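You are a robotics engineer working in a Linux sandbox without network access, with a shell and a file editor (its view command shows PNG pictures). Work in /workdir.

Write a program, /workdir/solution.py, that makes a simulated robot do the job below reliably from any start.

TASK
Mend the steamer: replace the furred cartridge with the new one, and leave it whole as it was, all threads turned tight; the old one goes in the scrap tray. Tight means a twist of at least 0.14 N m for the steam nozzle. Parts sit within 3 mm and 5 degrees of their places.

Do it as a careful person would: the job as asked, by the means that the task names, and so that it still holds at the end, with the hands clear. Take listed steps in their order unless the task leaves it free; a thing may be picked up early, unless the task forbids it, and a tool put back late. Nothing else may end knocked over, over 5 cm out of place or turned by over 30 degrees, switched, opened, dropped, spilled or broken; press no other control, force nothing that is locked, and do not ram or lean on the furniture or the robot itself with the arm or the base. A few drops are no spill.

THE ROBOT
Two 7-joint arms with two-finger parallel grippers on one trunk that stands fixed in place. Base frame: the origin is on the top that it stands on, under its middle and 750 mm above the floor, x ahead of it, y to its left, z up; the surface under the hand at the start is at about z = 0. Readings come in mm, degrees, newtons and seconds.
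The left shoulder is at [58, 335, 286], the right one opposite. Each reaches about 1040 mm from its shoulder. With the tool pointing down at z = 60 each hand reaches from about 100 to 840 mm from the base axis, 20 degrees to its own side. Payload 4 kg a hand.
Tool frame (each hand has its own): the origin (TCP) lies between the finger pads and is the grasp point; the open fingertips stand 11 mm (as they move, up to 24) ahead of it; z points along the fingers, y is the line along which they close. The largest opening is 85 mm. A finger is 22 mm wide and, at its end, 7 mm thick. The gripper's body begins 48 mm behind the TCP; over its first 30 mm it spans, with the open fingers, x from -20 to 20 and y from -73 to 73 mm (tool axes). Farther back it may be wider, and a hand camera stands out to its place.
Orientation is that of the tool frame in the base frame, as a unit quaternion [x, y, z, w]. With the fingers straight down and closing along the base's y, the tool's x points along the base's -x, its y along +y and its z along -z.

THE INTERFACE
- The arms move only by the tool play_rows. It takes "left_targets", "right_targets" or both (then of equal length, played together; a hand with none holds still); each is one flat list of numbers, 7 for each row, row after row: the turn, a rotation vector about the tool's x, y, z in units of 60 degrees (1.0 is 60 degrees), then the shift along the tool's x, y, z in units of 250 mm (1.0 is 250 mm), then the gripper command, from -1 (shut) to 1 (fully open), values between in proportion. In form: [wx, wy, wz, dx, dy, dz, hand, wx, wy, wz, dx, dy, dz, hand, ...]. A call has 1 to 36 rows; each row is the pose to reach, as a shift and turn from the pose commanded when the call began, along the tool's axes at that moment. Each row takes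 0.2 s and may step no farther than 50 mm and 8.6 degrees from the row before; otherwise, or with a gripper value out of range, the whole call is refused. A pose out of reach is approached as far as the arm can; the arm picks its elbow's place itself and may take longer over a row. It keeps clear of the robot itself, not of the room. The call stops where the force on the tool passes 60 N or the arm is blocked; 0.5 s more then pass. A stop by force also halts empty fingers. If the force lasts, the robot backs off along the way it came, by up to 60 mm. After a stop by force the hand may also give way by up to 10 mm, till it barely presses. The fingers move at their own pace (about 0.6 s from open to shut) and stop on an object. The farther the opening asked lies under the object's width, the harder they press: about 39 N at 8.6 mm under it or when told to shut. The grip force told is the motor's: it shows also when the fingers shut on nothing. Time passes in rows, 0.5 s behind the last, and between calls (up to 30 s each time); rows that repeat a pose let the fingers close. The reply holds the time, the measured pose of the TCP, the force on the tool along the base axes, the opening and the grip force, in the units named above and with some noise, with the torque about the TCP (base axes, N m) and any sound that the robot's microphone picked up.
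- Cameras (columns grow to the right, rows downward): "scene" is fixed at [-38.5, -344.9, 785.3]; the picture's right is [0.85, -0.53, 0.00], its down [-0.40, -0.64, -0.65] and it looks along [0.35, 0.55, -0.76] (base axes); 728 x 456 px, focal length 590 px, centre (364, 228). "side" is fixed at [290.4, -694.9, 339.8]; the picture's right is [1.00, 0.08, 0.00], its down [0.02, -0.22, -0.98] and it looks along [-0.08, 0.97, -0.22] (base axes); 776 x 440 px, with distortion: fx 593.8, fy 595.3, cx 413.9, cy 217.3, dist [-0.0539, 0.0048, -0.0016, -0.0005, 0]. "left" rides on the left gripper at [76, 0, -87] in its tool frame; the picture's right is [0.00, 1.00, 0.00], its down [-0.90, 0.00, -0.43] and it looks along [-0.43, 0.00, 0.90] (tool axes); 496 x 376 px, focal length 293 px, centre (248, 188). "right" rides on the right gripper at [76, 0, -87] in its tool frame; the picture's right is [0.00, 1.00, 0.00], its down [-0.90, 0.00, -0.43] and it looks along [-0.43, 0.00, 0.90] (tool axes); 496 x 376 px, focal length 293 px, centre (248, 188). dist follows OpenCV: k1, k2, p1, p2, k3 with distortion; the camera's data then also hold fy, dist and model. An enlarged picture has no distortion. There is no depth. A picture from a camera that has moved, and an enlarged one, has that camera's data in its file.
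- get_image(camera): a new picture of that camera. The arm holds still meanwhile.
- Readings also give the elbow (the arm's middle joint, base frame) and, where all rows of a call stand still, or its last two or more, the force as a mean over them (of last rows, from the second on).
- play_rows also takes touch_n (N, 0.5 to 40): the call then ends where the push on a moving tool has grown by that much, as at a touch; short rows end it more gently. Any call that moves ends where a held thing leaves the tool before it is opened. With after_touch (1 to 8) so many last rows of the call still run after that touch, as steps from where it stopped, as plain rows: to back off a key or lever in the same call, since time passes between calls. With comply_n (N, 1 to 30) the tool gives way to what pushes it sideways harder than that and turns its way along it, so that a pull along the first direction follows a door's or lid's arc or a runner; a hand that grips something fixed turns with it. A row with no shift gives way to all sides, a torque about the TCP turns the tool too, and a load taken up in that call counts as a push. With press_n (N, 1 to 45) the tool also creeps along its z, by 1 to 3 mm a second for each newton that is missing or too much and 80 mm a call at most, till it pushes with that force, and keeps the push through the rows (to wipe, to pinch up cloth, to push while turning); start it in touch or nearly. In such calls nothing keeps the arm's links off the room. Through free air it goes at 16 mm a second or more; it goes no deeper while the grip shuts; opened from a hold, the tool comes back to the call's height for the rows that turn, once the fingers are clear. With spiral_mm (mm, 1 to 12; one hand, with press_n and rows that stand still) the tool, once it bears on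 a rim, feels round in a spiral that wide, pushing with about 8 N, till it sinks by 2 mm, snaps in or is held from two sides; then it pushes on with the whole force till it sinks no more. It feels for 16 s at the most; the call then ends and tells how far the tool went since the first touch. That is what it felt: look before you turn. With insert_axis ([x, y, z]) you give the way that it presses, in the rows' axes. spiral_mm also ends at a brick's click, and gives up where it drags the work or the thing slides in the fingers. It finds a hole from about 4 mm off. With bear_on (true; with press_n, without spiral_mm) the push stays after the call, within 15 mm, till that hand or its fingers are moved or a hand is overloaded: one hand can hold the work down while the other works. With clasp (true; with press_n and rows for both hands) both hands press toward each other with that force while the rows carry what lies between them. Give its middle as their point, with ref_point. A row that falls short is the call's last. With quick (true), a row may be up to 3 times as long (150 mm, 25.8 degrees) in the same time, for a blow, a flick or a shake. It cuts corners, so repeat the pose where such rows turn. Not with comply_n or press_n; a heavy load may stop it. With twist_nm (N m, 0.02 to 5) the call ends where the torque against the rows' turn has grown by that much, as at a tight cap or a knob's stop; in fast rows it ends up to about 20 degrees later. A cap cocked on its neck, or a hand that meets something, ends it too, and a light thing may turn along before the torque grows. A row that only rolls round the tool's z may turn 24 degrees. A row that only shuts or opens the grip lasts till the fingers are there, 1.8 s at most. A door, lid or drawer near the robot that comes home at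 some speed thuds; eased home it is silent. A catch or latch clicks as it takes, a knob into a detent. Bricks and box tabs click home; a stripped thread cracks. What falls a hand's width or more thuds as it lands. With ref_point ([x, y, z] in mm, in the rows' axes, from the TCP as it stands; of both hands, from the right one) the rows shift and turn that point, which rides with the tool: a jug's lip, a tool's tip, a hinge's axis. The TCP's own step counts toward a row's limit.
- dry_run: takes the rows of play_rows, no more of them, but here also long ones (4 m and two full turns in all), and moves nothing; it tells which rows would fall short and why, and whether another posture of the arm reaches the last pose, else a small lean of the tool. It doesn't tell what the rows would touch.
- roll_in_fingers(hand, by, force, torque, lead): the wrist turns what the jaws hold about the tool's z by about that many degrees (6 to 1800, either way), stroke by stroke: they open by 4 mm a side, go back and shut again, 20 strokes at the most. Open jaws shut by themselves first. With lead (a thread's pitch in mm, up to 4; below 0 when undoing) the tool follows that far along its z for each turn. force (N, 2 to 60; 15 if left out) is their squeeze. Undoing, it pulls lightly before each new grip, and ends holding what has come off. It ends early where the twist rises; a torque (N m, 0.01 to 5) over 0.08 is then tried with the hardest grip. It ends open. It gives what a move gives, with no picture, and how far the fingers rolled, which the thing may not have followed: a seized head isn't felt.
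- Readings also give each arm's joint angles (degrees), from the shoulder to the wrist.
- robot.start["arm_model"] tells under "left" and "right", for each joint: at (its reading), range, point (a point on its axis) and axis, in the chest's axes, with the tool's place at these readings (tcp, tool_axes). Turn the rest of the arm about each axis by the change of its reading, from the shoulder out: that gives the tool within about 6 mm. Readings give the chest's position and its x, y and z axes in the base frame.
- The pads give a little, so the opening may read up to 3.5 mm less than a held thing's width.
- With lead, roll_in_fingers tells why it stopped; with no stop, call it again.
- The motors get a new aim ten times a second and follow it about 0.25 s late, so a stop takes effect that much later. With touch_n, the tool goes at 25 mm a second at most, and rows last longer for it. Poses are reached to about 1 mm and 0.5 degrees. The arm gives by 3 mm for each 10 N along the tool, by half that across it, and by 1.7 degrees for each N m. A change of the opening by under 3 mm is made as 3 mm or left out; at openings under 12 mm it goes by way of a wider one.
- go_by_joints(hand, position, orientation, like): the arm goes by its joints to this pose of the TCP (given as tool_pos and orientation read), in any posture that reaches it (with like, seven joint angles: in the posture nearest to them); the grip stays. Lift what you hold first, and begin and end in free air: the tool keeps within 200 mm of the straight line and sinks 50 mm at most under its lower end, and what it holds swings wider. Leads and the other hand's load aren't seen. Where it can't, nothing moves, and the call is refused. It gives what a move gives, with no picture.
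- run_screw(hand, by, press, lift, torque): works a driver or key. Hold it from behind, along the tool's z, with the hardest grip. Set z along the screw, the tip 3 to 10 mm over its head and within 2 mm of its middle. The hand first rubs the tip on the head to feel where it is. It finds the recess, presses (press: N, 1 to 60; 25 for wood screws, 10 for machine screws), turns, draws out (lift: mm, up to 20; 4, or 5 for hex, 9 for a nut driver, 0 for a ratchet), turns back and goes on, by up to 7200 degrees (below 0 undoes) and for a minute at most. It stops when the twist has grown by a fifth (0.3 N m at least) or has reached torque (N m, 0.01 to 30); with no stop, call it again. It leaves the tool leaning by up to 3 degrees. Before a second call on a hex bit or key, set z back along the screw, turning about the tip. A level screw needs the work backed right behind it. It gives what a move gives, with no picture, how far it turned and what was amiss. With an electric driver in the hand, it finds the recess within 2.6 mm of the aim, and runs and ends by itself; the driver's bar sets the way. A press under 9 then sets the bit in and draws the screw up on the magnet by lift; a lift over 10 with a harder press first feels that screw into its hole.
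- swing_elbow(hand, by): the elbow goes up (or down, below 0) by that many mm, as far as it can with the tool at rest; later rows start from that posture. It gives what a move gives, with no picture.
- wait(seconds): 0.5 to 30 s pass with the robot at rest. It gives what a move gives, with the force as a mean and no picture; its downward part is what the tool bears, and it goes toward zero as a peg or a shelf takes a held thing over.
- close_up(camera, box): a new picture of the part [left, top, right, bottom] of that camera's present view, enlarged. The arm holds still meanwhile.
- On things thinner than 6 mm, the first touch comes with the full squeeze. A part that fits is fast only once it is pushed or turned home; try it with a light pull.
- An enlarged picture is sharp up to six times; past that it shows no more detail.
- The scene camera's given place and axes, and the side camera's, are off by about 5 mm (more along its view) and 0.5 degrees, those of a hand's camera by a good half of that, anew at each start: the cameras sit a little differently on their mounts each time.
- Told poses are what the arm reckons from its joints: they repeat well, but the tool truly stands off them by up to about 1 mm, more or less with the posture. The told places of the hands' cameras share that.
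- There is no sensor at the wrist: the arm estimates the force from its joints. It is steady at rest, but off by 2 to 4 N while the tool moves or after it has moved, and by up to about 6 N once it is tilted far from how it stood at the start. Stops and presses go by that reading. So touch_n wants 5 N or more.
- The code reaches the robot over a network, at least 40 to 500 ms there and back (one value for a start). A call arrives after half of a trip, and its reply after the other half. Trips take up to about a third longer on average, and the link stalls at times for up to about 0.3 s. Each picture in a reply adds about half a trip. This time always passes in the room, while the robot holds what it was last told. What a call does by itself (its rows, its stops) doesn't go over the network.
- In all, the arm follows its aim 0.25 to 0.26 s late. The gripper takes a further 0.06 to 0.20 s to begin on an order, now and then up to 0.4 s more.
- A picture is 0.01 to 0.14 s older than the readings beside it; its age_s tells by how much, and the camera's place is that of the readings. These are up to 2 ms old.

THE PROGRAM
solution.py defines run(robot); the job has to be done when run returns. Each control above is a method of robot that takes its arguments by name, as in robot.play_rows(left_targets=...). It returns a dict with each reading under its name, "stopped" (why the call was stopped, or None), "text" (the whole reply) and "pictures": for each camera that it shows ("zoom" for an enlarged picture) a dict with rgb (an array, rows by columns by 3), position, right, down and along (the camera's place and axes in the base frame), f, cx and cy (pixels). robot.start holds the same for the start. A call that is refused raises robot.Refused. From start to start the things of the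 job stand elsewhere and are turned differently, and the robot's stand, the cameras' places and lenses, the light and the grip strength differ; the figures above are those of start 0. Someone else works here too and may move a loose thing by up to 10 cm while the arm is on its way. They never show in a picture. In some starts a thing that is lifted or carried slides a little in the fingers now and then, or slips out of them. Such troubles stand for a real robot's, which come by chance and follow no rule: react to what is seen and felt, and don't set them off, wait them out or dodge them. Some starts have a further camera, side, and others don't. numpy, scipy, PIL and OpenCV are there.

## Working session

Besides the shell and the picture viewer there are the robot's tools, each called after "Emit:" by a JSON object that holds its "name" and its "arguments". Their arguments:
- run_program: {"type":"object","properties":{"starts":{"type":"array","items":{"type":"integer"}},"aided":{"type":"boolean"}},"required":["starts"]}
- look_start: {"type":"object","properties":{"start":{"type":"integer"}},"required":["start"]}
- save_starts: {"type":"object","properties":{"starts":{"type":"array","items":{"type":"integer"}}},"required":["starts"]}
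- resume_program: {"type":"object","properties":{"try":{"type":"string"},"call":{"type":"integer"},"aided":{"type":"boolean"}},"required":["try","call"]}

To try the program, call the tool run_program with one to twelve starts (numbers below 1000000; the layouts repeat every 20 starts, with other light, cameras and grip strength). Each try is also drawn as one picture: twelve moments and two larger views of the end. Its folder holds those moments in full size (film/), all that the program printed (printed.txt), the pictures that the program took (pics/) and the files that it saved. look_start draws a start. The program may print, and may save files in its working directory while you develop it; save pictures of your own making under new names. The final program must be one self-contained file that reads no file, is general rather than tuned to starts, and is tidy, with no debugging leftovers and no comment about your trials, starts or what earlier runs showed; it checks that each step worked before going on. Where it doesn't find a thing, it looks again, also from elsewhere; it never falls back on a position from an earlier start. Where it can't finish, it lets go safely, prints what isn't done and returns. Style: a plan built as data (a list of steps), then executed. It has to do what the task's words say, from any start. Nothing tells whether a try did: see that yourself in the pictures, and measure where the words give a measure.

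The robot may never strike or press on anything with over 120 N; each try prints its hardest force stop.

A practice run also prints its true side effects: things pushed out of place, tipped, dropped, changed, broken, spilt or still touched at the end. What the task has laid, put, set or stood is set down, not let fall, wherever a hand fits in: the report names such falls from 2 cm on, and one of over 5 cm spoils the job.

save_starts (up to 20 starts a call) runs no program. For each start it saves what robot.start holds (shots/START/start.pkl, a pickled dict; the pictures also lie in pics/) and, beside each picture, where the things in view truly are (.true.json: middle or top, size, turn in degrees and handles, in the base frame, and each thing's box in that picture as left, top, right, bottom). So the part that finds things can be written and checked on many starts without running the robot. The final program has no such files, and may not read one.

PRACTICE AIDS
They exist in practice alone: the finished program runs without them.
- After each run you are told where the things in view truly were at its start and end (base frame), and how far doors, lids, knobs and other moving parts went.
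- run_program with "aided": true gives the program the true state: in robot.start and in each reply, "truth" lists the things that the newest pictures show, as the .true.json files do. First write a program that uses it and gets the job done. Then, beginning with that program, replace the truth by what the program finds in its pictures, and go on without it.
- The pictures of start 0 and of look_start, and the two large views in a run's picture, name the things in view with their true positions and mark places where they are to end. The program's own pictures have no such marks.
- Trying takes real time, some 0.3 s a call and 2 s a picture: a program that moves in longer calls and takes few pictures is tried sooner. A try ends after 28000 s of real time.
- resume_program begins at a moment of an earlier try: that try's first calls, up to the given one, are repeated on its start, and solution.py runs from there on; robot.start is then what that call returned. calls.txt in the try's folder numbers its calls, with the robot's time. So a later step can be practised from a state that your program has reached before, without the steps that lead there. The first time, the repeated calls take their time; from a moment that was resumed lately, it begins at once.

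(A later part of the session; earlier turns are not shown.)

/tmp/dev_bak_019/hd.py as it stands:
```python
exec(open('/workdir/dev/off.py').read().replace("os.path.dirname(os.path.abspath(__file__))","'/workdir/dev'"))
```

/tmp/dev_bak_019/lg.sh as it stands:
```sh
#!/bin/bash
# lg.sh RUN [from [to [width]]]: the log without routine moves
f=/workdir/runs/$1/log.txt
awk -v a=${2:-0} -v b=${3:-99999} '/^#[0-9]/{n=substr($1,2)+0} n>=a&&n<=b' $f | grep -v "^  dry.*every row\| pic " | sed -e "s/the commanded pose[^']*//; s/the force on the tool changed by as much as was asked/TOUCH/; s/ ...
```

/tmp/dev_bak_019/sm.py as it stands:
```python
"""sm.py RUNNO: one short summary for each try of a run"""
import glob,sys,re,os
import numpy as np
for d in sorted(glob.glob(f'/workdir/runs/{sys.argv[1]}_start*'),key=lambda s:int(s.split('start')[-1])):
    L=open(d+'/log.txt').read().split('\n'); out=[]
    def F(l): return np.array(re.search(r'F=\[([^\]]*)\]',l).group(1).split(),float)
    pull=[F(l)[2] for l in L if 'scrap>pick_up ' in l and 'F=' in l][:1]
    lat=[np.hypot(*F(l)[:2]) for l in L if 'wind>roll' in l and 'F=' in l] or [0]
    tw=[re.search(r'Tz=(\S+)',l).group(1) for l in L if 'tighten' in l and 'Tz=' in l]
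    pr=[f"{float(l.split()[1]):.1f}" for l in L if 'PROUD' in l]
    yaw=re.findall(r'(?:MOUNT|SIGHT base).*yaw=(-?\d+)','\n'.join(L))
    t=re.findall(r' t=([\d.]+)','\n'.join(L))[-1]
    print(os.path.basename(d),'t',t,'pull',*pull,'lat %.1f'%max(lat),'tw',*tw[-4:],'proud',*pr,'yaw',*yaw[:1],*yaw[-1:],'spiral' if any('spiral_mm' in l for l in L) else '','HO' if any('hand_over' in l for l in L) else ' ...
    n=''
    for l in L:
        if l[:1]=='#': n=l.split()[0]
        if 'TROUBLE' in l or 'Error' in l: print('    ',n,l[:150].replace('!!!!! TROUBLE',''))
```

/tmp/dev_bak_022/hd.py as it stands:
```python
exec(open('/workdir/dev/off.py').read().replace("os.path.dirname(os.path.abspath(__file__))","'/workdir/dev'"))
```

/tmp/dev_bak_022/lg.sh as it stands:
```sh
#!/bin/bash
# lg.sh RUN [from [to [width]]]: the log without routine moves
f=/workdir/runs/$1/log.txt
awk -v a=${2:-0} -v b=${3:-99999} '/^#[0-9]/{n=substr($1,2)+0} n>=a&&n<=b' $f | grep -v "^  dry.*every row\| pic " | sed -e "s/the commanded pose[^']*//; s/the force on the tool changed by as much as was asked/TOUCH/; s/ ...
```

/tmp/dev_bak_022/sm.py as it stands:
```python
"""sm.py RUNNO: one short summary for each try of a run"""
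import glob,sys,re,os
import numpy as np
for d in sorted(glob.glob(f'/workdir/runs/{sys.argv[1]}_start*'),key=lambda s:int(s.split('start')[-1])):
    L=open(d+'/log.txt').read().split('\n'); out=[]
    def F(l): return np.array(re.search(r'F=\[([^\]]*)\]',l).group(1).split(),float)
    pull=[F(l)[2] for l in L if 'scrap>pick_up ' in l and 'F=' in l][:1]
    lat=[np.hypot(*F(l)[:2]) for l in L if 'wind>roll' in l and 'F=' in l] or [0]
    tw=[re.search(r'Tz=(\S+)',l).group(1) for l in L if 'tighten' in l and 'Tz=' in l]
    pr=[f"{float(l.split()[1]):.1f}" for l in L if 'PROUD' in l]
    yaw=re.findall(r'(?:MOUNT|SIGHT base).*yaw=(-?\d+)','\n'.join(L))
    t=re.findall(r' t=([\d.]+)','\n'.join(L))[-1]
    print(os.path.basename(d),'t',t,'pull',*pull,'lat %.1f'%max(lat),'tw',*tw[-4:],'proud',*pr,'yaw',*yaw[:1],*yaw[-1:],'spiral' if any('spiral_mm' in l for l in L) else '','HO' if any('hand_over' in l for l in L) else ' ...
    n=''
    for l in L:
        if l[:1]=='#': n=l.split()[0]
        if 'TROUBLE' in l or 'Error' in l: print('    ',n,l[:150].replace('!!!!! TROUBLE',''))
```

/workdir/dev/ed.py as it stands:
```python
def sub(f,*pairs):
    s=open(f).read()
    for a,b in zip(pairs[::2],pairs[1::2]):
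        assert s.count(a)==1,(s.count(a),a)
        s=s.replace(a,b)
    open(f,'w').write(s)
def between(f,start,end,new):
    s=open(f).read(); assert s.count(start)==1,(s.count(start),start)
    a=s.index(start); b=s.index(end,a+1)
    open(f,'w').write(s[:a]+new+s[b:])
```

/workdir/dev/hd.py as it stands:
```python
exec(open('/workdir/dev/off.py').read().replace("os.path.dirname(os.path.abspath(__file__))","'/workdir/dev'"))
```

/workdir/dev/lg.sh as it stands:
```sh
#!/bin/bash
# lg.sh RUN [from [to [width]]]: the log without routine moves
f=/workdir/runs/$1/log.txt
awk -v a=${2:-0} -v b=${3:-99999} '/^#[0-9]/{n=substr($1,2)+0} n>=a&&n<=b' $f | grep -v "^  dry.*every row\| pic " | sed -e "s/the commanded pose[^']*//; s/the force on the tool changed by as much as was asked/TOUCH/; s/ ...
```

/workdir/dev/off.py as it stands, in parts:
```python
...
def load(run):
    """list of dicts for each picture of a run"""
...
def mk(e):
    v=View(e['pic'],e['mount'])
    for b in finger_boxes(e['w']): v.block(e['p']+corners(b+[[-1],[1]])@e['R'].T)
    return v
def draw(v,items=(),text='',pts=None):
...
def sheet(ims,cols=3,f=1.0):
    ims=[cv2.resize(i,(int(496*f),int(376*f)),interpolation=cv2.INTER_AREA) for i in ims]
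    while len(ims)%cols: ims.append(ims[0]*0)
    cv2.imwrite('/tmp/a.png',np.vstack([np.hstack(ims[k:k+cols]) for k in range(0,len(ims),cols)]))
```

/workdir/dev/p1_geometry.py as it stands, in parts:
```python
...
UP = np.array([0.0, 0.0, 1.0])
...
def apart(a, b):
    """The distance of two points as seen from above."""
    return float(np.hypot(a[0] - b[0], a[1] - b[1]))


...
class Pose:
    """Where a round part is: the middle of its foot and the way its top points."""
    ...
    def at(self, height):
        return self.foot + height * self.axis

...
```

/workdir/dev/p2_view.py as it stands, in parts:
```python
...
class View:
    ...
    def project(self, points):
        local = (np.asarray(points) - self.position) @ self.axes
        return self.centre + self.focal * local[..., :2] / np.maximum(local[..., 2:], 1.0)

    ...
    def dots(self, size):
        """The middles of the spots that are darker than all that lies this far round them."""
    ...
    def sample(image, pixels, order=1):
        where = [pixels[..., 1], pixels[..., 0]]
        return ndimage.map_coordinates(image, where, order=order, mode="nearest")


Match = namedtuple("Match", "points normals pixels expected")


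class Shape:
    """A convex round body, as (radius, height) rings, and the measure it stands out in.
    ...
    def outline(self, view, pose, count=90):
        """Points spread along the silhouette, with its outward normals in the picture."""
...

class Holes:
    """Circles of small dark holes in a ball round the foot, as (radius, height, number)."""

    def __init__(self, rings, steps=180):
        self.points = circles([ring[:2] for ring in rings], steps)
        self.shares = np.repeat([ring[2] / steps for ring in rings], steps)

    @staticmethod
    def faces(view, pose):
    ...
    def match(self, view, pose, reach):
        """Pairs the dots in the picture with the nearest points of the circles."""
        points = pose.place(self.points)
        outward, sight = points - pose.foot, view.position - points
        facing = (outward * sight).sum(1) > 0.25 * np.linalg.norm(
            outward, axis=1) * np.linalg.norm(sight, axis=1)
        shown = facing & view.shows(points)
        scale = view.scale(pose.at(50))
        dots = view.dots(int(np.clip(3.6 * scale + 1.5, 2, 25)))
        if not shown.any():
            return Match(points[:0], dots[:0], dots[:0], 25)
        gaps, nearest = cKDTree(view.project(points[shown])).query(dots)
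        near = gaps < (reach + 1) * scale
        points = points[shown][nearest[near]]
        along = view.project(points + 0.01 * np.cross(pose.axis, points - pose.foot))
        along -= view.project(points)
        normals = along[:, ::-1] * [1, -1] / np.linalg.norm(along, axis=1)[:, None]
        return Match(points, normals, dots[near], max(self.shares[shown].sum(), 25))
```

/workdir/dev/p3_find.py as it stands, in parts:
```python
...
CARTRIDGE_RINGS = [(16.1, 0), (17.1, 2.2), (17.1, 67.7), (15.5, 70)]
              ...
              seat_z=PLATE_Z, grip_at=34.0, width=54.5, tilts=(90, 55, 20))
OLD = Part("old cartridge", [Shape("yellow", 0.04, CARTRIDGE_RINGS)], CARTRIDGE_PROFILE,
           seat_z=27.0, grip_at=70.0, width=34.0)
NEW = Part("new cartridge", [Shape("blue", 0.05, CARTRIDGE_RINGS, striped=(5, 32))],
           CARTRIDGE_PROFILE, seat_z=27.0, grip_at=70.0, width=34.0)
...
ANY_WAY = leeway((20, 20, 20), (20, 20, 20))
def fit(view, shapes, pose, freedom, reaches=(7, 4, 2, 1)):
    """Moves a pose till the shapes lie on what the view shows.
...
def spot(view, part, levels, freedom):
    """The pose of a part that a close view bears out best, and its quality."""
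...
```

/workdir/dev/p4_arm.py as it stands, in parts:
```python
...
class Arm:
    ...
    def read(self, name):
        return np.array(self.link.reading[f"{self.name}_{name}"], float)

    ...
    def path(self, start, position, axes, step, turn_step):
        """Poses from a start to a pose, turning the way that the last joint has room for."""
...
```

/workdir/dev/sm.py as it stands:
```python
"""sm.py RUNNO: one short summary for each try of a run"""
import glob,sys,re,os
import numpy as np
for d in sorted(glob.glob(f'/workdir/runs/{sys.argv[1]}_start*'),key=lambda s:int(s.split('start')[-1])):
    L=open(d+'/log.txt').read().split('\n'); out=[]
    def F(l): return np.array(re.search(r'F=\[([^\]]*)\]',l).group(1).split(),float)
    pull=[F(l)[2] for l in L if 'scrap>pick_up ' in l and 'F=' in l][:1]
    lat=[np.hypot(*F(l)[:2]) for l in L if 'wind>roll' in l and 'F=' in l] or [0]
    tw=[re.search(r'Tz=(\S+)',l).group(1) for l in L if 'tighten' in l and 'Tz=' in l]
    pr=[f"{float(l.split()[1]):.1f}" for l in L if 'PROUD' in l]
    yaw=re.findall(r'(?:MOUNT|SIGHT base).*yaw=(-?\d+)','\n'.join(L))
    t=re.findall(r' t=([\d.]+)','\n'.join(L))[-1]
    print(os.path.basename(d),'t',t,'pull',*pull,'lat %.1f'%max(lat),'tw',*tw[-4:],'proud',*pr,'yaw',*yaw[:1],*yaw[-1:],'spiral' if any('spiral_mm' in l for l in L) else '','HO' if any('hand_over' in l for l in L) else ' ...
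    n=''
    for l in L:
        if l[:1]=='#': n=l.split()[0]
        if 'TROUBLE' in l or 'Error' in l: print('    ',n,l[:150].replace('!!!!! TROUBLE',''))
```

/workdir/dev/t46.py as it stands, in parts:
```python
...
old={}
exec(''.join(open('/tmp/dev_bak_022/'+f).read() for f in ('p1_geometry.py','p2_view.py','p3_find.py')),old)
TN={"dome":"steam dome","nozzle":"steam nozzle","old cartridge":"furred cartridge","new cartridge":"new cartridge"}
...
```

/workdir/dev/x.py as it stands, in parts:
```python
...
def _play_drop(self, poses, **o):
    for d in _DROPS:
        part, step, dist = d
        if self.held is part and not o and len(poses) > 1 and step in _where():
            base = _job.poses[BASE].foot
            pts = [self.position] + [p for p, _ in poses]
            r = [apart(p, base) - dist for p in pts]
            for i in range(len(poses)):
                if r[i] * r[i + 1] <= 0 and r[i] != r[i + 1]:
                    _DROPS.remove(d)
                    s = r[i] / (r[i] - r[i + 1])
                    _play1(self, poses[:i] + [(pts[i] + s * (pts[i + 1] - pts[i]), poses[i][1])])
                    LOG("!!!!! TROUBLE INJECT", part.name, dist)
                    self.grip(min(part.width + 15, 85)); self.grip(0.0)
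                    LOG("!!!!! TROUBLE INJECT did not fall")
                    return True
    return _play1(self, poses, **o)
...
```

```bash
cd /workdir/dev; python3 sm.py 026 | cut -c1-150; for s in 4; do ./lg.sh 026_start$s 130 999 190 | grep "SIGHT old\|TROUBLE" | cut -c1-170 | head -50; done; for s in 1 17; do echo; ./lg.sh 026_start$s 130 999 190 | grep "SIGHT \(old\|new\)[a-z ]* True\|TROUBLE" | cut -c1-170 | head -30; done
```

```text
026_start0 t 566.3 pull lat 4.8 tw 0.09 0.28 0.44 0.79 proud -0.2 yaw -104 -104   pop thud thud snap
     #133  INJECT old cartridge 190.056006105701
     #135  the old cartridge has slipped out of the fingers
     #183  INJECT new cartridge 110.15057336023908
     #185  the new cartridge has slipped out of the fingers
026_start1 t 682.6 pull lat 6.5 tw 0.43 0.48 0.74 0.84 proud 0.0 yaw -120 -120 spiral HO pop thud snap
     #71  the dome has slipped out of the fingers
     #162  INJECT old cartridge 145.2246930416293
     #164  the old cartridge has slipped out of the fingers
     #228  INJECT new cartridge 55.77338473631235
     #230  the new cartridge has slipped out of the fingers
     #246  no hand can get at the new cartridge
026_start4 t 386.3 pull lat 3.8 tw proud yaw -54 -54   pop thud
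     #138  INJECT old cartridge 10.356523081866797
     #140  the old cartridge has slipped out of the fingers
     #186  the old cartridge does not stay where it was seen
     #193  no hand can get at the old cartridge
     #214  no hand can get at the old cartridge
     #243  the fingers shut to 0 mm, not on the old cartridge
     #254  the fingers shut to 0 mm, not on the old cartridge
     #265  the fingers shut to 0 mm, not on the old cartridge
     #276  the fingers shut to 0 mm, not on the old cartridge
026_start6 t 716.9 pull lat 7.4 tw 0.32 0.29 0.6 0.98 proud -0.6 yaw -102 -102 spiral HO pop thud snap
     #139  INJECT old cartridge 74.39825744021323
     #141  the old cartridge has slipped out of the fingers
     #207  INJECT new cartridge 121.86467933286146
     #209  the new cartridge has slipped out of the fingers
026_start13 t 554.5 pull lat 7.0 tw 0.51 0.55 0.56 0.65 proud -0.6 yaw -101 -101   pop thud snap
     #135  INJECT old cartridge 286.5352435282981
     #137  the old cartridge has slipped out of the fingers
     #183  INJECT new cartridge 76.58446888544168
     #185  the new cartridge has slipped out of the fingers
026_start17 t 618.1 pull lat 6.3 tw 0.45 0.54 0.33 0.73 proud -0.4 yaw -149 -149  HO pop thud snap
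     #140  INJECT old cartridge 270.9678186761338
     #142  the old cartridge has slipped out of the fingers
     #201  INJECT new cartridge 93.74945209620994
     #203  the new cartridge has slipped out of the fingers
     #221  no hand can get at the new cartridge
!!!!! TROUBLE INJECT old cartridge 10.356523081866797
!!!!! TROUBLE the old cartridge has slipped out of the fingers
 SIGHT old cartridge True 1 1.0 1.0 [321.23 -4.1 98.16] tilt=12.8 TRUE c=[-260.0, -68.0, -733.0] tilt=90 yaw=100.0
 SIGHT old cartridge True 55 0.45 0.58 [316.6 -7.66 91.96] tilt=46.9 TRUE c=[-260.0, -68.0, -733.0] tilt=90 yaw=100.0
 SIGHT old cartridge True 23 0.32 0.75 [287.69 -48.31 57.35] tilt=0.0 TRUE c=[-260.0, -68.0, -733.0] tilt=90 yaw=100.0
 SIGHT old cartridge True 27 0.0 1.0 [309.58 -18.03 88.33] tilt=46.7 TRUE c=[-260.0, -68.0, -733.0] tilt=90 yaw=100.0
 SIGHT old cartridge True 5 0.44 1.0 [317.31 -5.12 78.99] tilt=12.9 TRUE c=[-260.0, -68.0, -733.0] tilt=90 yaw=100.0
 SIGHT old cartridge True 5 0.47 0.97 [322.07 -15.39 83.7 ] tilt=12.3 TRUE c=[-260.0, -68.0, -733.0] tilt=90 yaw=100.0
!!!!! TROUBLE the old cartridge does not stay where it was seen
 SIGHT old cartridge True 3 0.46 0.98 [319.12 -18.05 83.84] tilt=35.9 TRUE c=[-260.0, -68.0, -733.0] tilt=90 yaw=100.0
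!!!!! TROUBLE no hand can get at the old cartridge
 SIGHT old cartridge False 1 0.16 0.16 TRUE c=[-260.0, -68.0, -733.0] tilt=90 yaw=100.0
 SIGHT old cartridge False 19 0.32 0.32 TRUE c=[-260.0, -68.0, -733.0] tilt=90 yaw=100.0
 SIGHT old cartridge True 1 0.83 0.83 [310.27 -5.39 146.56] tilt=0.0 TRUE c=[-260.0, -68.0, -733.0] tilt=90 yaw=100.0
 SIGHT old cartridge True 3 0.34 1.0 [319.31 -3.11 100.18] tilt=11.9 TRUE c=[-260.0, -68.0, -733.0] tilt=90 yaw=100.0
 SIGHT old cartridge True 53 0.45 0.7 [324.32 1.01 83.63] tilt=19.9 TRUE c=[-260.0, -68.0, -733.0] tilt=90 yaw=100.0
 SIGHT old cartridge False 61 0.33 0.64 TRUE c=[-260.0, -68.0, -733.0] tilt=90 yaw=100.0
 SIGHT old cartridge True 1 0.89 0.89 [310.81 -13.07 66.77] tilt=46.4 TRUE c=[-260.0, -68.0, -733.0] tilt=90 yaw=100.0
!!!!! TROUBLE no hand can get at the old cartridge
 SIGHT old cartridge False 1 0.0 0.0 TRUE c=[-260.0, -68.0, -733.0] tilt=90 yaw=100.0
 SIGHT old cartridge False 1 0.0 0.0 TRUE c=[-260.0, -68.0, -733.0] tilt=90 yaw=100.0
 SIGHT old cartridge True 5 0.76 1.0 [309.05 -15.38 147.28] tilt=0.0 TRUE c=[-260.0, -68.0, -733.0] tilt=90 yaw=100.0
 SIGHT old cartridge True 3 0.19 1.0 [320.94 -27.44 99.44] tilt=0.0 TRUE c=[-260.0, -68.0, -733.0] tilt=90 yaw=100.0
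 SIGHT old cartridge True 41 0.77 0.77 [314.21 -23.96 88.56] tilt=22.8 TRUE c=[-260.0, -68.0, -733.0] tilt=90 yaw=100.0
 SIGHT old cartridge True 57 0.34 0.74 [318.22 -18.97 91.89] tilt=62.9 TRUE c=[-260.0, -68.0, -733.0] tilt=90 yaw=100.0
 SIGHT old cartridge True 3 0.43 0.98 [312.71 -14.63 80.78] tilt=0.0 TRUE c=[-260.0, -68.0, -733.0] tilt=90 yaw=100.0
!!!!! TROUBLE the fingers shut to 0 mm, not on the old cartridge
!!!!! TROUBLE the fingers shut to 0 mm, not on the old cartridge
!!!!! TROUBLE the fingers shut to 0 mm, not on the old cartridge
!!!!! TROUBLE the fingers shut to 0 mm, not on the old cartridge

!!!!! TROUBLE INJECT old cartridge 145.2246930416293
!!!!! TROUBLE the old cartridge has slipped out of the fingers
 SIGHT old cartridge True 1 0.98 0.98 [244.14 115.72 34.66] tilt=0.0 TRUE c=[244.0, 114.0, 35.0] tilt=0 yaw=-125.0
 SIGHT old cartridge True 1 0.97 0.97 [243.71 115.06 34.61] tilt=0.0 TRUE c=[244.0, 114.0, 35.0] tilt=0 yaw=-125.0
 SIGHT old cartridge True 1 1.0 1.0 [243.49 114.17 34.1 ] tilt=0.0 TRUE c=[244.0, 114.0, 35.0] tilt=0 yaw=-125.0
 SIGHT old cartridge True 1 0.98 0.98 [314.86 302.5 40.11] tilt=0.0 TRUE c=[315.0, 301.0, 39.0] tilt=0 yaw=-122.0
 SIGHT new cartridge True 1 0.91 0.91 [114.78 237.61 15.76] tilt=90.5 TRUE c=[116.0, 237.0, 17.0] tilt=90 yaw=-85.0
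 SIGHT new cartridge True 1 0.91 0.91 [114.74 237.89 16.41] tilt=91.4 TRUE c=[116.0, 237.0, 17.0] tilt=90 yaw=-85.0
 SIGHT new cartridge True 1 0.94 0.94 [114.54 237.73 16.87] tilt=91.1 TRUE c=[116.0, 237.0, 17.0] tilt=90 yaw=-85.0
!!!!! TROUBLE INJECT new cartridge 55.77338473631235
!!!!! TROUBLE the new cartridge has slipped out of the fingers
 SIGHT new cartridge True 1 0.97 0.97 [448.13 -2.64 20.14] tilt=89.0 TRUE c=[449.0, -4.0, 17.0] tilt=90 yaw=1.0
 SIGHT new cartridge True 9 0.78 0.96 [449.36 -0.63 17.2 ] tilt=73.7 TRUE c=[449.0, -4.0, 17.0] tilt=90 yaw=1.0
!!!!! TROUBLE no hand can get at the new cartridge
 SIGHT new cartridge True 1 0.98 0.98 [446.14 -0.68 20.4 ] tilt=91.9 TRUE c=[449.0, -4.0, 17.0] tilt=90 yaw=1.0
 SIGHT new cartridge True 1 0.97 0.97 [448.87 -3.99 15.87] tilt=90.0 TRUE c=[449.0, -4.0, 17.0] tilt=90 yaw=1.0
 SIGHT new cartridge True 1 0.93 0.93 [448.74 -4.76 15.55] tilt=89.2 TRUE c=[449.0, -4.0, 17.0] tilt=90 yaw=1.0
 SIGHT old cartridge True 1 0.98 0.98 [313.63 303.04 40.89] tilt=0.0 TRUE c=[315.0, 301.0, 39.0] tilt=0 yaw=-122.0

!!!!! TROUBLE INJECT old cartridge 270.9678186761338
!!!!! TROUBLE the old cartridge has slipped out of the fingers
 SIGHT old cartridge True 3 0.77 0.9 [287.03 -22.49 81.84] tilt=54.6 TRUE c=[352.0, 217.0, 39.0] tilt=0 yaw=-148.0
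 SIGHT old cartridge True 59 0.39 0.7 [288.64 -31.23 78.6 ] tilt=16.1 TRUE c=[352.0, 217.0, 39.0] tilt=0 yaw=-148.0
 SIGHT old cartridge True 1 0.88 0.88 [352.19 217.26 43. ] tilt=0.0 TRUE c=[352.0, 217.0, 39.0] tilt=0 yaw=-148.0
 SIGHT old cartridge True 1 0.97 0.97 [353.09 218.12 41.96] tilt=0.0 TRUE c=[352.0, 217.0, 39.0] tilt=0 yaw=-148.0
 SIGHT old cartridge True 1 0.97 0.97 [352.94 218. 41.27] tilt=0.0 TRUE c=[352.0, 217.0, 39.0] tilt=0 yaw=-148.0
 SIGHT old cartridge True 1 0.83 0.83 [351.95 216.08 38.12] tilt=0.0 TRUE c=[352.0, 217.0, 39.0] tilt=0 yaw=-148.0
 SIGHT old cartridge True 1 0.96 0.96 [371.29 255.28 41.26] tilt=0.0 TRUE c=[371.0, 255.0, 39.0] tilt=0 yaw=-148.0
 SIGHT new cartridge True 1 0.93 0.93 [264. 248.3 43.58] tilt=0.0 TRUE c=[264.0, 249.0, 43.0] tilt=0 yaw=-88.0
 SIGHT new cartridge True 1 0.89 0.89 [263.95 248.61 43.31] tilt=0.0 TRUE c=[264.0, 249.0, 43.0] tilt=0 yaw=-88.0
!!!!! TROUBLE INJECT new cartridge 93.74945209620994
!!!!! TROUBLE the new cartridge has slipped out of the fingers
 SIGHT new cartridge True 1 0.95 0.95 [253.57 98.34 19.04] tilt=90.9 TRUE c=[253.0, 100.0, 17.0] tilt=90 yaw=-172.0
 SIGHT new cartridge True 3 0.0 0.94 [300.21 99.49 18.77] tilt=88.2 TRUE c=[304.0, 99.0, 17.0] tilt=90 yaw=-168.0
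 SIGHT new cartridge True 3 0.0 0.97 [322.49 93.56 18.1 ] tilt=87.1 TRUE c=[322.0, 94.0, 17.0] tilt=90 yaw=-165.0
!!!!! TROUBLE no hand can get at the new cartridge
 SIGHT new cartridge True 1 0.92 0.92 [324.24 95.25 22.41] tilt=89.6 TRUE c=[322.0, 94.0, 17.0] tilt=90 yaw=-165.0
 SIGHT new cartridge True 1 1.0 1.0 [322.95 93.73 20.31] tilt=92.6 TRUE c=[322.0, 94.0, 17.0] tilt=90 yaw=-165.0
 SIGHT new cartridge True 1 0.87 0.87 [323.56 93.23 19.96] tilt=91.5 TRUE c=[322.0, 94.0, 17.0] tilt=90 yaw=-165.0
 SIGHT old cartridge True 1 0.93 0.93 [371.58 255.02 42.9 ] tilt=0.0 TRUE c=[371.0, 255.0, 39.0] tilt=0 yaw=-148.0
```

```bash
cd /workdir/dev; cat > t47.py <<'E'
exec(open('/workdir/dev/hd.py').read())
ims=[]
for run,n0 in (('026_start4',140),('026_start17',142)):
  for e in load(run):
    if e['n']<n0 or not e['where'].endswith('sight') or not e['where'].startswith('scrap') or len(ims)>=(9 if n0==140 else 12): continue
    v=mk(e); p,q=spot(v,OLD,[0.0,60.0,27.0],ANY_WAY)
    if q>0.68: ims.append(draw(v,[(OLD.shapes,p)],f"{e['n']} {q:.2f} z{p.at(35)[2]:.0f} t{p.tilt:.0f}"))
sheet(ims,4,0.75)
E
python3 t47.py
```

```text
(no output)
```

View /tmp/a.png

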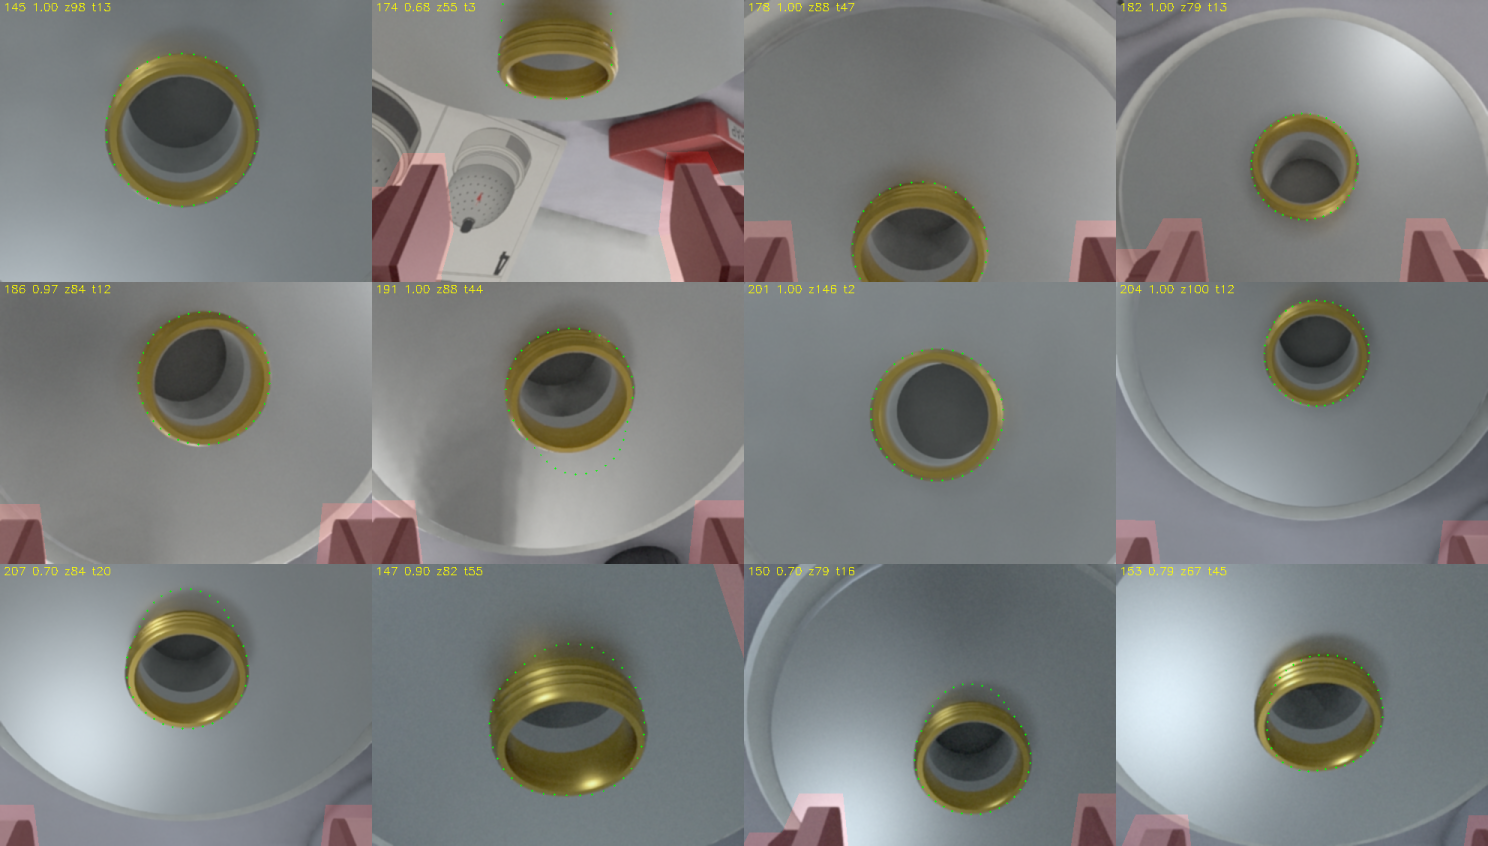

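```bash
cd /workdir/dev; cat > t48.py <<'E'
exec(open('/workdir/dev/hd.py').read())
import re
def fill(view,shape,pose):
    o=view.project(shape.outline(view,pose)[0]); m=o.mean(0)
    a,b=(np.median(view.sample(view.measures[shape.measure],m+s*(o-m))) for s in (0.35,1.3)); return a-b
T=[];F=[]
for d in sorted(glob.glob('/workdir/runs/02[0-6]_*')):
    run=os.path.basename(d)
    for e in load(run):
        if not (e['where'].startswith(('scrap','inspect_tray')) and e['where'].endswith(('sight','measure_hold'))): continue
        t=e['truth'].get('furred cartridge'); b=e['truth'].get('cap steamer')
        if not t or apart(t['centre'],b['centre'])<3 and t['centre'][2]<70: continue
        v=mk(e); c=np.array(t['centre'],float)
        if t['tilt']<5 and np.linalg.norm(v.project(c)-v.size/2)<110:
            p,q=fit(v,OLD.shapes,Pose(c-35*UP),ANY_WAY)
            if q>0.5: T.append(fill(v,OLD.shapes[0],p))
        elif run in('026_start4','026_start17'):
            p,q=spot(v,OLD,[0.0,60.0,27.0],ANY_WAY)
            if q>0.5 and np.linalg.norm(p.at(35)-c)>20: F.append(fill(v,OLD.shapes[0],p))
print(len(T),np.sort(T)[:8].round(3).tolist(),np.median(T)); print(len(F),np.sort(F).round(3).tolist())
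E
time python3 t48.py
```

```text
130 [0.06800000369548798, 0.0689999982714653, 0.0729999989271164, 0.07400000095367432, 0.07400000095367432, 0.07599999755620956, 0.07599999755620956, 0.07599999755620956] 0.101306066
27 [-0.0020000000949949026, -0.0010000000474974513, -0.0010000000474974513, -0.0, 0.0020000000949949026, 0.004000000189989805, 0.004000000189989805, 0.004999999888241291, 0.004999999888241291, 0.006000000052154064, 0.006000000052154064, 0.007000000216066837, 0.007000000216066837, 0.008999999612569809, 0.008999999612569809, 0.012000000104308128, 0.014000000432133675, 0.014000000432133675, 0.01600000075995922, 0.01600000075995922, 0.017000000923871994, 0.017999999225139618, 0.017999999225139618, 0.01899999938905239, 0.020999999716877937, 0.03799999877810478, 0.11100000143051147]
real	0m21.404s
user	0m19.080s
sys	0m1.709s
```

```bash
cd /workdir/dev; for f in ../runs/0*/log.txt; do awk -v r=$(basename $(dirname $f)) '/INJECT/{inj=NR} /TROUBLE.*slipped/{ if(NR-inj>4||!inj){print r, $4, $5, substr(last,1,110); want=1} } /^#[0-9]* .* t=/{last=$2" "$5" "$6" "$7" "$8} want&&/SIGHT.*TRUE/{sub(/.*TRUE/,""); print "      ", $0; want=0}' $f; done 2>/dev/null | sed 's/[a-z_>]*>\([a-z_]*>[a-z_]*>[a-z_]*\) /\1 /'; ls -d ../runs/0{1[4-9],2}* | wc -l
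```

```text
014_start0 dome has stand>travel>move p=[ 361.4 -206.9 235.3]
        c=[332.0, -173.0, 95.0] tilt=39 yaw=-127.0
016_start1 dome has set_aside>pick_up>rise p=[195.7 -18.6 235.2] e=[-0.02
        c=[196.0, -18.0, 105.0] tilt=0 yaw=-122.0
016_start1 dome has set_aside>stand>travel p=[ 293.4 -119.8 235.2]
        c=[242.0, -71.0, 94.0] tilt=37 yaw=-136.0
017_start8 new cartridge insert>over_steamer>pick_up p=[270.2 207. 64.4] e=[
        c=[295.0, 215.0, 32.0] tilt=58 yaw=-83.0
019_start19 new cartridge stand>lower_onto>travel p=[394.1 -74.2 199. ]
        c=[393.0, -75.0, 35.0] tilt=0 yaw=99.0
019_start5 new cartridge measure_steamer>visit>travel p=[241.1 62.2 193.3] e=[
        c=[239.0, 111.0, 35.0] tilt=0 yaw=-125.0
019_start5 new cartridge over_steamer>pick_up>lift p=[170.2 100.1 127.9] e=[-0.03
024_start5 dome has over_steamer>pick_up>lift p=[ 350.9 -240.8 155.7]
        c=[347.0, -241.0, 53.0] tilt=0 yaw=-51.0
025_start0 new cartridge pick_up>lift>rise p=[242.5 187.7 194.8] e=[0.15
        c=[228.0, 316.0, 17.0] tilt=90 yaw=121.0
026_start1 dome has set_aside>stand>travel p=[297.3 -92. 235.8] e=[-103.03
        c=[245.0, -53.0, 99.0] tilt=28 yaw=-122.0
72
```

```bash
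cd /workdir/dev; cat > /tmp/e.py <<'E'
exec(open('ed.py').read())
sub('p2_view.py','''class Holes:''','''class Solid(Shape):
    """A shape whose middle stands out too, which tells it from a ring of the same colour."""

    def match(self, view, pose, reach):
        outline = view.project(self.outline(view, pose)[0])
        middle, measure = outline.mean(0), view.measures[self.measure]
        inner, outer = (np.median(view.sample(measure, middle + share * (outline - middle)))
                        for share in (0.35, 1.3))
        return super().match(view, pose, reach) if inner > outer + self.contrast else NO_MATCH


class Holes:''','''Match = namedtuple("Match", "points normals pixels expected")
''','''Match = namedtuple("Match", "points normals pixels expected")
NO_MATCH = Match(np.zeros((0, 3)), np.zeros((0, 2)), np.zeros((0, 2)), 25)
''','''            return Match(points[:0], dots[:0], dots[:0], 25)
''','''            return NO_MATCH
''')
sub('p3_find.py','[Shape("yellow", 0.04, CARTRIDGE_RINGS)]','[Solid("yellow", 0.04, CARTRIDGE_RINGS)]')
sub('inj.py','''            r = [apart(p, base) - dist for p in pts]
''','''            r = [apart(p, base) - dist for p in pts]
            if dist < 0:
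                if max(apart(p, base) for p in pts) > 8: continue
                r = [p[2] - self.hold.foot[2] + dist for p in pts]
''','if self.held is part and not o and len','if self.held is part and (not o or dist < 0 and "press_n" not in o) and len')
E
python3 /tmp/e.py; cat > i4.py <<'E'
def _choose_drops(rng):
    return [(OLD, "scrap", -float(rng.choice([40, 60, 80, 105]))), (NEW, "insert", -float(rng.choice([60, 78, 100])))]
E
cat inj.py i4.py > x.py; ./build.sh dev x.py; python3 t46.py 2>&1 | head -6
```

```text
1617 ../solution.py
162
dome 0 17 | ok 17 wrong 0 med [0.98 1.13 0.19] | ok 17 wrong 0 med [0.98 1.13 0.19]
nozzle 0 16 | ok 16 wrong 0 med [0.99 1.01 0.49] | ok 16 wrong 0 med [0.99 0.97 0.44]
old cartridge 0 8 | ok 8 wrong 0 med [0.95 2.66 0.85] | ok 8 wrong 0 med [0.96 2.42 0.7 ]
new cartridge 0 74 | ok 57 wrong 8 med [0.94 1.99 3.53] | ok 72 wrong 1 med [0.95 1.66 2.44]
new cartridge 1 47 | ok 47 wrong 0 med [0.95 1.52 1.62] | ok 46 wrong 1 med [0.96 1.33 1.53]
```

Emit:
{"name": "run_program", "arguments": {"starts": [2,5,7,15], "aided": true}}

```text
start 2: the program ran to its end; ended at 486 s after 320 calls; force stops 0; side effects: none; picture: runs/027_start2/film.png
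truly, at the start (base frame, mm): cap steamer middle [261.0, -8.0, 36.0], turned -38.0 degrees; new cartridge middle [243.0, 222.0, 43.0], turned -104.0 degrees; steam dome middle [261.0, -8.0, 105.0], turned -38.0 degrees; scrap tray top [360.0, 241.0, 4.0], turned -88.0 degrees; cap steamer leaflet middle [562.0, 100.0, 133.0], turned -87.0 degrees; scrap tray middle [360.0, 241.0, 15.0], turned -88.0 degrees; box lid middle [263.0, 508.0, 100.0], turned -88.0 degrees; baseball cap middle [294.0, 505.0, 74.0], its own corners [[165.0, 584.0, 38.0], [165.0, 441.0, 27.0], [373.0, 430.0, 60.0], [370.0, 566.0, 82.0]], 71% lying open; cartridge board middle [243.0, 222.0, 12.0], turned -104.0 degrees; storage box middle [263.0, 508.0, 50.0], turned -88.0 degrees; baseball cap middle [272.0, 514.0, 49.0], its own corners [[123.0, 580.0, 15.0], [133.0, 430.0, 13.0], [343.0, 438.0, 15.0], [400.0, 607.0, 62.0]], 68% lying open; baseball cap middle [269.0, 514.0, 46.0], its own corners [[133.0, 586.0, 6.0], [139.0, 432.0, 6.0], [347.0, 453.0, 14.0], [348.0, 589.0, 16.0]], 70% lying open; spray bottle trigger middle [587.0, -451.0, 225.0], turned to -0.0 degrees (shut 0.0, open 20.0)
truly, at the end (base frame, mm): cap steamer middle [261.0, -8.0, 36.0], turned -38.0 degrees; new cartridge middle [262.0, -7.0, 62.0], turned -112.0 degrees; steam dome middle [261.0, -8.0, 105.0], turned -40.0 degrees; furred cartridge middle [361.0, 241.0, 39.0], turned -34.0 degrees; scrap tray top [360.0, 241.0, 4.0], turned -88.0 degrees; box lid middle [263.0, 508.0, 100.0], turned -88.0 degrees; lid of the empty box middle [495.0, -665.0, 100.0], turned -92.0 degrees; baseball cap middle [294.0, 505.0, 74.0], its own corners [[165.0, 584.0, 38.0], [165.0, 441.0, 27.0], [373.0, 430.0,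 60.0], [370.0, 566.0, 82.0]], 71% lying open; spray bottle trigger middle [587.0, -451.0, 225.0], turned to -0.0 degrees (shut 0.0, open 20.0); storage box middle [263.0, 508.0, 50.0], turned -88.0 degrees; lint roller roll middle [222.0, -607.0, 26.0], turned to 0.0 degrees (shut 0.0, open 360.0); baseball cap middle [272.0, 514.0, 49.0], its own corners [[123.0, 580.0, 15.0], [133.0, 430.0, 13.0], [343.0, 438.0, 15.0], [400.0, 607.0, 62.0]], 68% lying open; lint roller middle [215.0, -658.0, 26.0], turned 82.0 degrees; baseball cap middle [269.0, 514.0, 46.0], its own corners [[133.0, 586.0, 6.0], [139.0, 432.0, 6.0], [347.0, 453.0, 14.0], [348.0, 589.0, 16.0]], 70% lying open; empty storage box middle [495.0, -665.0, 50.0], turned -92.0 degrees; sponge middle [390.0, -485.0, 16.0]
truly, parts that move: spray bottle trigger turns from 0 (shut) to 20 (open) degrees: -0 at the start, -0 to -0 on the way, -0 at the end; lint roller roll turns from 0 (shut) to 360 (open) degrees: 0 at the start, 0 to 0 on the way, 0 at the end
push the new cartridge home: the new cartridge has slipped out of the fingers
The steamer is mended.

start 5: the program ran to its end; ended at 500 s after 339 calls; force stops 0; side effects: none; picture: runs/027_start5/film.png
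truly, at the start (base frame, mm): cap steamer middle [275.0, -15.0, 36.0], turned -49.0 degrees; new cartridge middle [226.0, 261.0, 43.0], turned -95.0 degrees; steam dome middle [275.0, -15.0, 105.0], turned -49.0 degrees; scrap tray top [356.0, 299.0, 4.0], turned -73.0 degrees; cap steamer leaflet middle [542.0, 64.0, 133.0], turned -90.0 degrees; scrap tray middle [356.0, 299.0, 15.0], turned -73.0 degrees; box lid middle [263.0, 558.0, 100.0], turned -88.0 degrees; spray bottle trigger middle [587.0, -401.0, 225.0], turned to -0.0 degrees (shut 0.0, open 20.0); cartridge board middle [189.0, 237.0, 12.0], turned -100.0 degrees; baseball cap middle [294.0, 555.0, 74.0], its own corners [[165.0, 634.0, 38.0], [165.0, 491.0, 27.0], [373.0, 480.0, 60.0], [370.0, 616.0, 82.0]], 71% lying open; storage box middle [263.0, 558.0, 50.0], turned -88.0 degrees; baseball cap middle [272.0, 564.0, 49.0], its own corners [[123.0, 630.0, 15.0], [133.0, 480.0, 13.0], [343.0, 488.0, 15.0], [400.0, 657.0, 62.0]], 68% lying open
truly, at the end (base frame, mm): cap steamer middle [275.0, -15.0, 36.0], turned -49.0 degrees; new cartridge middle [276.0, -14.0, 62.0], turned -116.0 degrees; steam dome middle [275.0, -15.0, 105.0], turned -46.0 degrees; furred cartridge middle [358.0, 298.0, 39.0], turned -35.0 degrees; scrap tray top [356.0, 299.0, 4.0], turned -73.0 degrees; box lid middle [263.0, 558.0, 100.0], turned -88.0 degrees; lid of the empty box middle [495.0, -615.0, 100.0], turned -92.0 degrees; baseball cap middle [294.0, 555.0, 74.0], its own corners [[165.0, 634.0, 38.0], [165.0, 491.0, 27.0], [373.0, 480.0, 60.0], [370.0, 616.0, 82.0]], 71% lying open; storage box middle [263.0, 558.0, 50.0], turned -88.0 degrees; baseball cap middle [272.0, 564.0, 49.0], its own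 corners [[123.0, 630.0, 15.0], [133.0, 480.0, 13.0], [343.0, 488.0, 15.0], [400.0, 657.0, 62.0]], 68% lying open; spray bottle trigger middle [587.0, -401.0, 225.0], turned to -0.0 degrees (shut 0.0, open 20.0); lint roller middle [215.0, -608.0, 26.0], turned 82.0 degrees; lint roller roll middle [222.0, -557.0, 26.0], turned to 0.0 degrees (shut 0.0, open 360.0); empty storage box middle [495.0, -615.0, 50.0], turned -92.0 degrees; sponge middle [390.0, -435.0, 16.0]; spray bottle middle [600.0, -435.0, 135.0], turned -70.0 degrees
truly, parts that move: spray bottle trigger turns from 0 (shut) to 20 (open) degrees: -0 at the start, -0 to -0 on the way, -0 at the end; lint roller roll turns from 0 (shut) to 360 (open) degrees: 0 at the start, 0 to 0 on the way, 0 at the end
put the old cartridge in the scrap tray: the old cartridge has slipped out of the fingers
push the new cartridge home: the new cartridge has slipped out of the fingers
The steamer is mended.

start 7: the program ran to its end; ended at 585 s after 349 calls; force stops 0; side effects: none; picture: runs/027_start7/film.png
truly, at the start (base frame, mm): cap steamer middle [295.0, -56.0, 36.0], turned -73.0 degrees; new cartridge middle [192.0, 238.0, 43.0], turned 153.0 degrees; steam dome middle [295.0, -56.0, 105.0], turned -73.0 degrees; scrap tray top [377.0, 274.0, 4.0], turned -96.0 degrees; cap steamer leaflet middle [558.0, -30.0, 133.0], turned -96.0 degrees; scrap tray middle [377.0, 274.0, 15.0], turned -96.0 degrees; spray bottle trigger middle [587.0, -451.0, 225.0], turned to -0.0 degrees (shut 0.0, open 20.0); cartridge board middle [231.0, 222.0, 12.0], turned -64.0 degrees; box lid middle [263.0, 508.0, 100.0], turned -88.0 degrees; baseball cap middle [294.0, 505.0, 74.0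], its own corners [[165.0, 584.0, 38.0], [165.0, 441.0, 27.0], [373.0, 430.0, 60.0], [370.0, 566.0, 82.0]], 71% lying open; storage box middle [263.0, 508.0, 50.0], turned -88.0 degrees
truly, at the end (base frame, mm): cap steamer middle [295.0, -56.0, 36.0], turned -73.0 degrees; new cartridge middle [296.0, -55.0, 62.0], turned 132.0 degrees; steam dome middle [295.0, -56.0, 105.0], turned -73.0 degrees; furred cartridge middle [377.0, 272.0, 39.0], turned -26.0 degrees; scrap tray top [377.0, 274.0, 4.0], turned -96.0 degrees; box lid middle [263.0, 508.0, 100.0], turned -88.0 degrees; lid of the empty box middle [495.0, -665.0, 100.0], turned -92.0 degrees; baseball cap middle [294.0, 505.0, 74.0], its own corners [[165.0, 584.0, 38.0], [165.0, 441.0, 27.0], [373.0, 430.0, 60.0], [370.0, 566.0, 82.0]], 71% lying open; spray bottle trigger middle [587.0, -451.0, 225.0], turned to -0.0 degrees (shut 0.0, open 20.0); storage box middle [263.0, 508.0, 50.0], turned -88.0 degrees; lint roller roll middle [222.0, -607.0, 26.0], turned to 0.0 degrees (shut 0.0, open 360.0); baseball cap middle [272.0, 514.0, 49.0], its own corners [[123.0, 580.0, 15.0], [133.0, 430.0, 13.0], [343.0, 438.0, 15.0], [400.0, 607.0, 62.0]], 68% lying open; lint roller middle [215.0, -658.0, 26.0], turned 82.0 degrees; empty storage box middle [495.0, -665.0, 50.0], turned -92.0 degrees; sponge middle [390.0, -485.0, 16.0]; cap brush middle [209.0, -428.0, 16.0], turned -62.0 degrees
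truly, parts that move: spray bottle trigger turns from 0 (shut) to 20 (open) degrees: -0 at the start, -0 to -0 on the way, -0 at the end; lint roller roll turns from 0 (shut) to 360 (open) degrees: 0 at the start, 0 to 0 on the way, 0 at the end
put the old cartridge in the scrap tray: the old cartridge has slipped out of the fingers
push the new cartridge home: the new cartridge has slipped out of the fingers
The steamer is mended.

start 15: the program ran to its end; ended at 535 s after 329 calls; force stops 0; side effects: none; picture: runs/027_start15/film.png
truly, at the start (base frame, mm): cap steamer middle [250.0, -19.0, 36.0], turned -52.0 degrees; new cartridge middle [169.0, 238.0, 35.0], turned -91.0 degrees; steam dome middle [250.0, -19.0, 105.0], turned -52.0 degrees; scrap tray top [349.0, 267.0, 4.0], turned -82.0 degrees; cap steamer leaflet middle [555.0, 10.0, 133.0], turned -92.0 degrees; scrap tray middle [349.0, 267.0, 15.0], turned -82.0 degrees; box lid middle [263.0, 508.0, 100.0], turned -88.0 degrees; baseball cap middle [294.0, 505.0, 74.0], its own corners [[165.0, 584.0, 38.0], [165.0, 441.0, 27.0], [373.0, 430.0, 60.0], [370.0, 566.0, 82.0]], 71% lying open; cartridge board middle [230.0, 206.0, 12.0], turned -98.0 degrees; storage box middle [263.0, 508.0, 50.0], turned -88.0 degrees; spray bottle trigger middle [587.0, -451.0, 225.0], turned to -0.0 degrees (shut 0.0, open 20.0); baseball cap middle [272.0, 514.0, 49.0], its own corners [[123.0, 580.0, 15.0], [133.0, 430.0, 13.0], [343.0, 438.0, 15.0], [400.0, 607.0, 62.0]], 68% lying open
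truly, at the end (base frame, mm): cap steamer middle [250.0, -19.0, 36.0], turned -52.0 degrees; new cartridge middle [250.0, -18.0, 63.0], turned -111.0 degrees; steam dome middle [250.0, -19.0, 105.0], turned -52.0 degrees; furred cartridge middle [350.0, 267.0, 39.0], turned -52.0 degrees; scrap tray top [349.0, 267.0, 4.0], turned -82.0 degrees; box lid middle [263.0, 508.0, 100.0], turned -88.0 degrees; lid of the empty box middle [495.0, -665.0, 100.0], turned -92.0 degrees; spray bottle trigger middle [587.0, -451.0, 225.0], turned to -0.0 degrees (shut 0.0, open 20.0); baseball cap middle [294.0, 505.0, 74.0], its own corners [[165.0, 584.0, 38.0], [165.0, 441.0, 27.0], [373.0, 430.0, 60.0], [370.0, 566.0, 82.0]], 71% lying open; storage box middle [263.0, 508.0, 50.0], turned -88.0 degrees; lint roller roll middle [222.0, -607.0, 26.0], turned to 0.0 degrees (shut 0.0, open 360.0); baseball cap middle [272.0, 514.0, 49.0], its own corners [[123.0, 580.0, 15.0], [133.0, 430.0, 13.0], [343.0, 438.0, 15.0], [400.0, 607.0, 62.0]], 68% lying open; lint roller middle [215.0, -658.0, 26.0], turned 82.0 degrees; empty storage box middle [495.0, -665.0, 50.0], turned -92.0 degrees; sponge middle [390.0, -485.0, 16.0]; cap brush middle [209.0, -428.0, 16.0], turned -62.0 degrees
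truly, parts that move: spray bottle trigger turns from 0 (shut) to 20 (open) degrees: -0 at the start, -0 to -0 on the way, -0 at the end; lint roller roll turns from 0 (shut) to 360 (open) degrees: 0 at the start, 0 to 0 on the way, 0 at the end
put the old cartridge in the scrap tray: the old cartridge has slipped out of the fingers
The steamer is mended.
```

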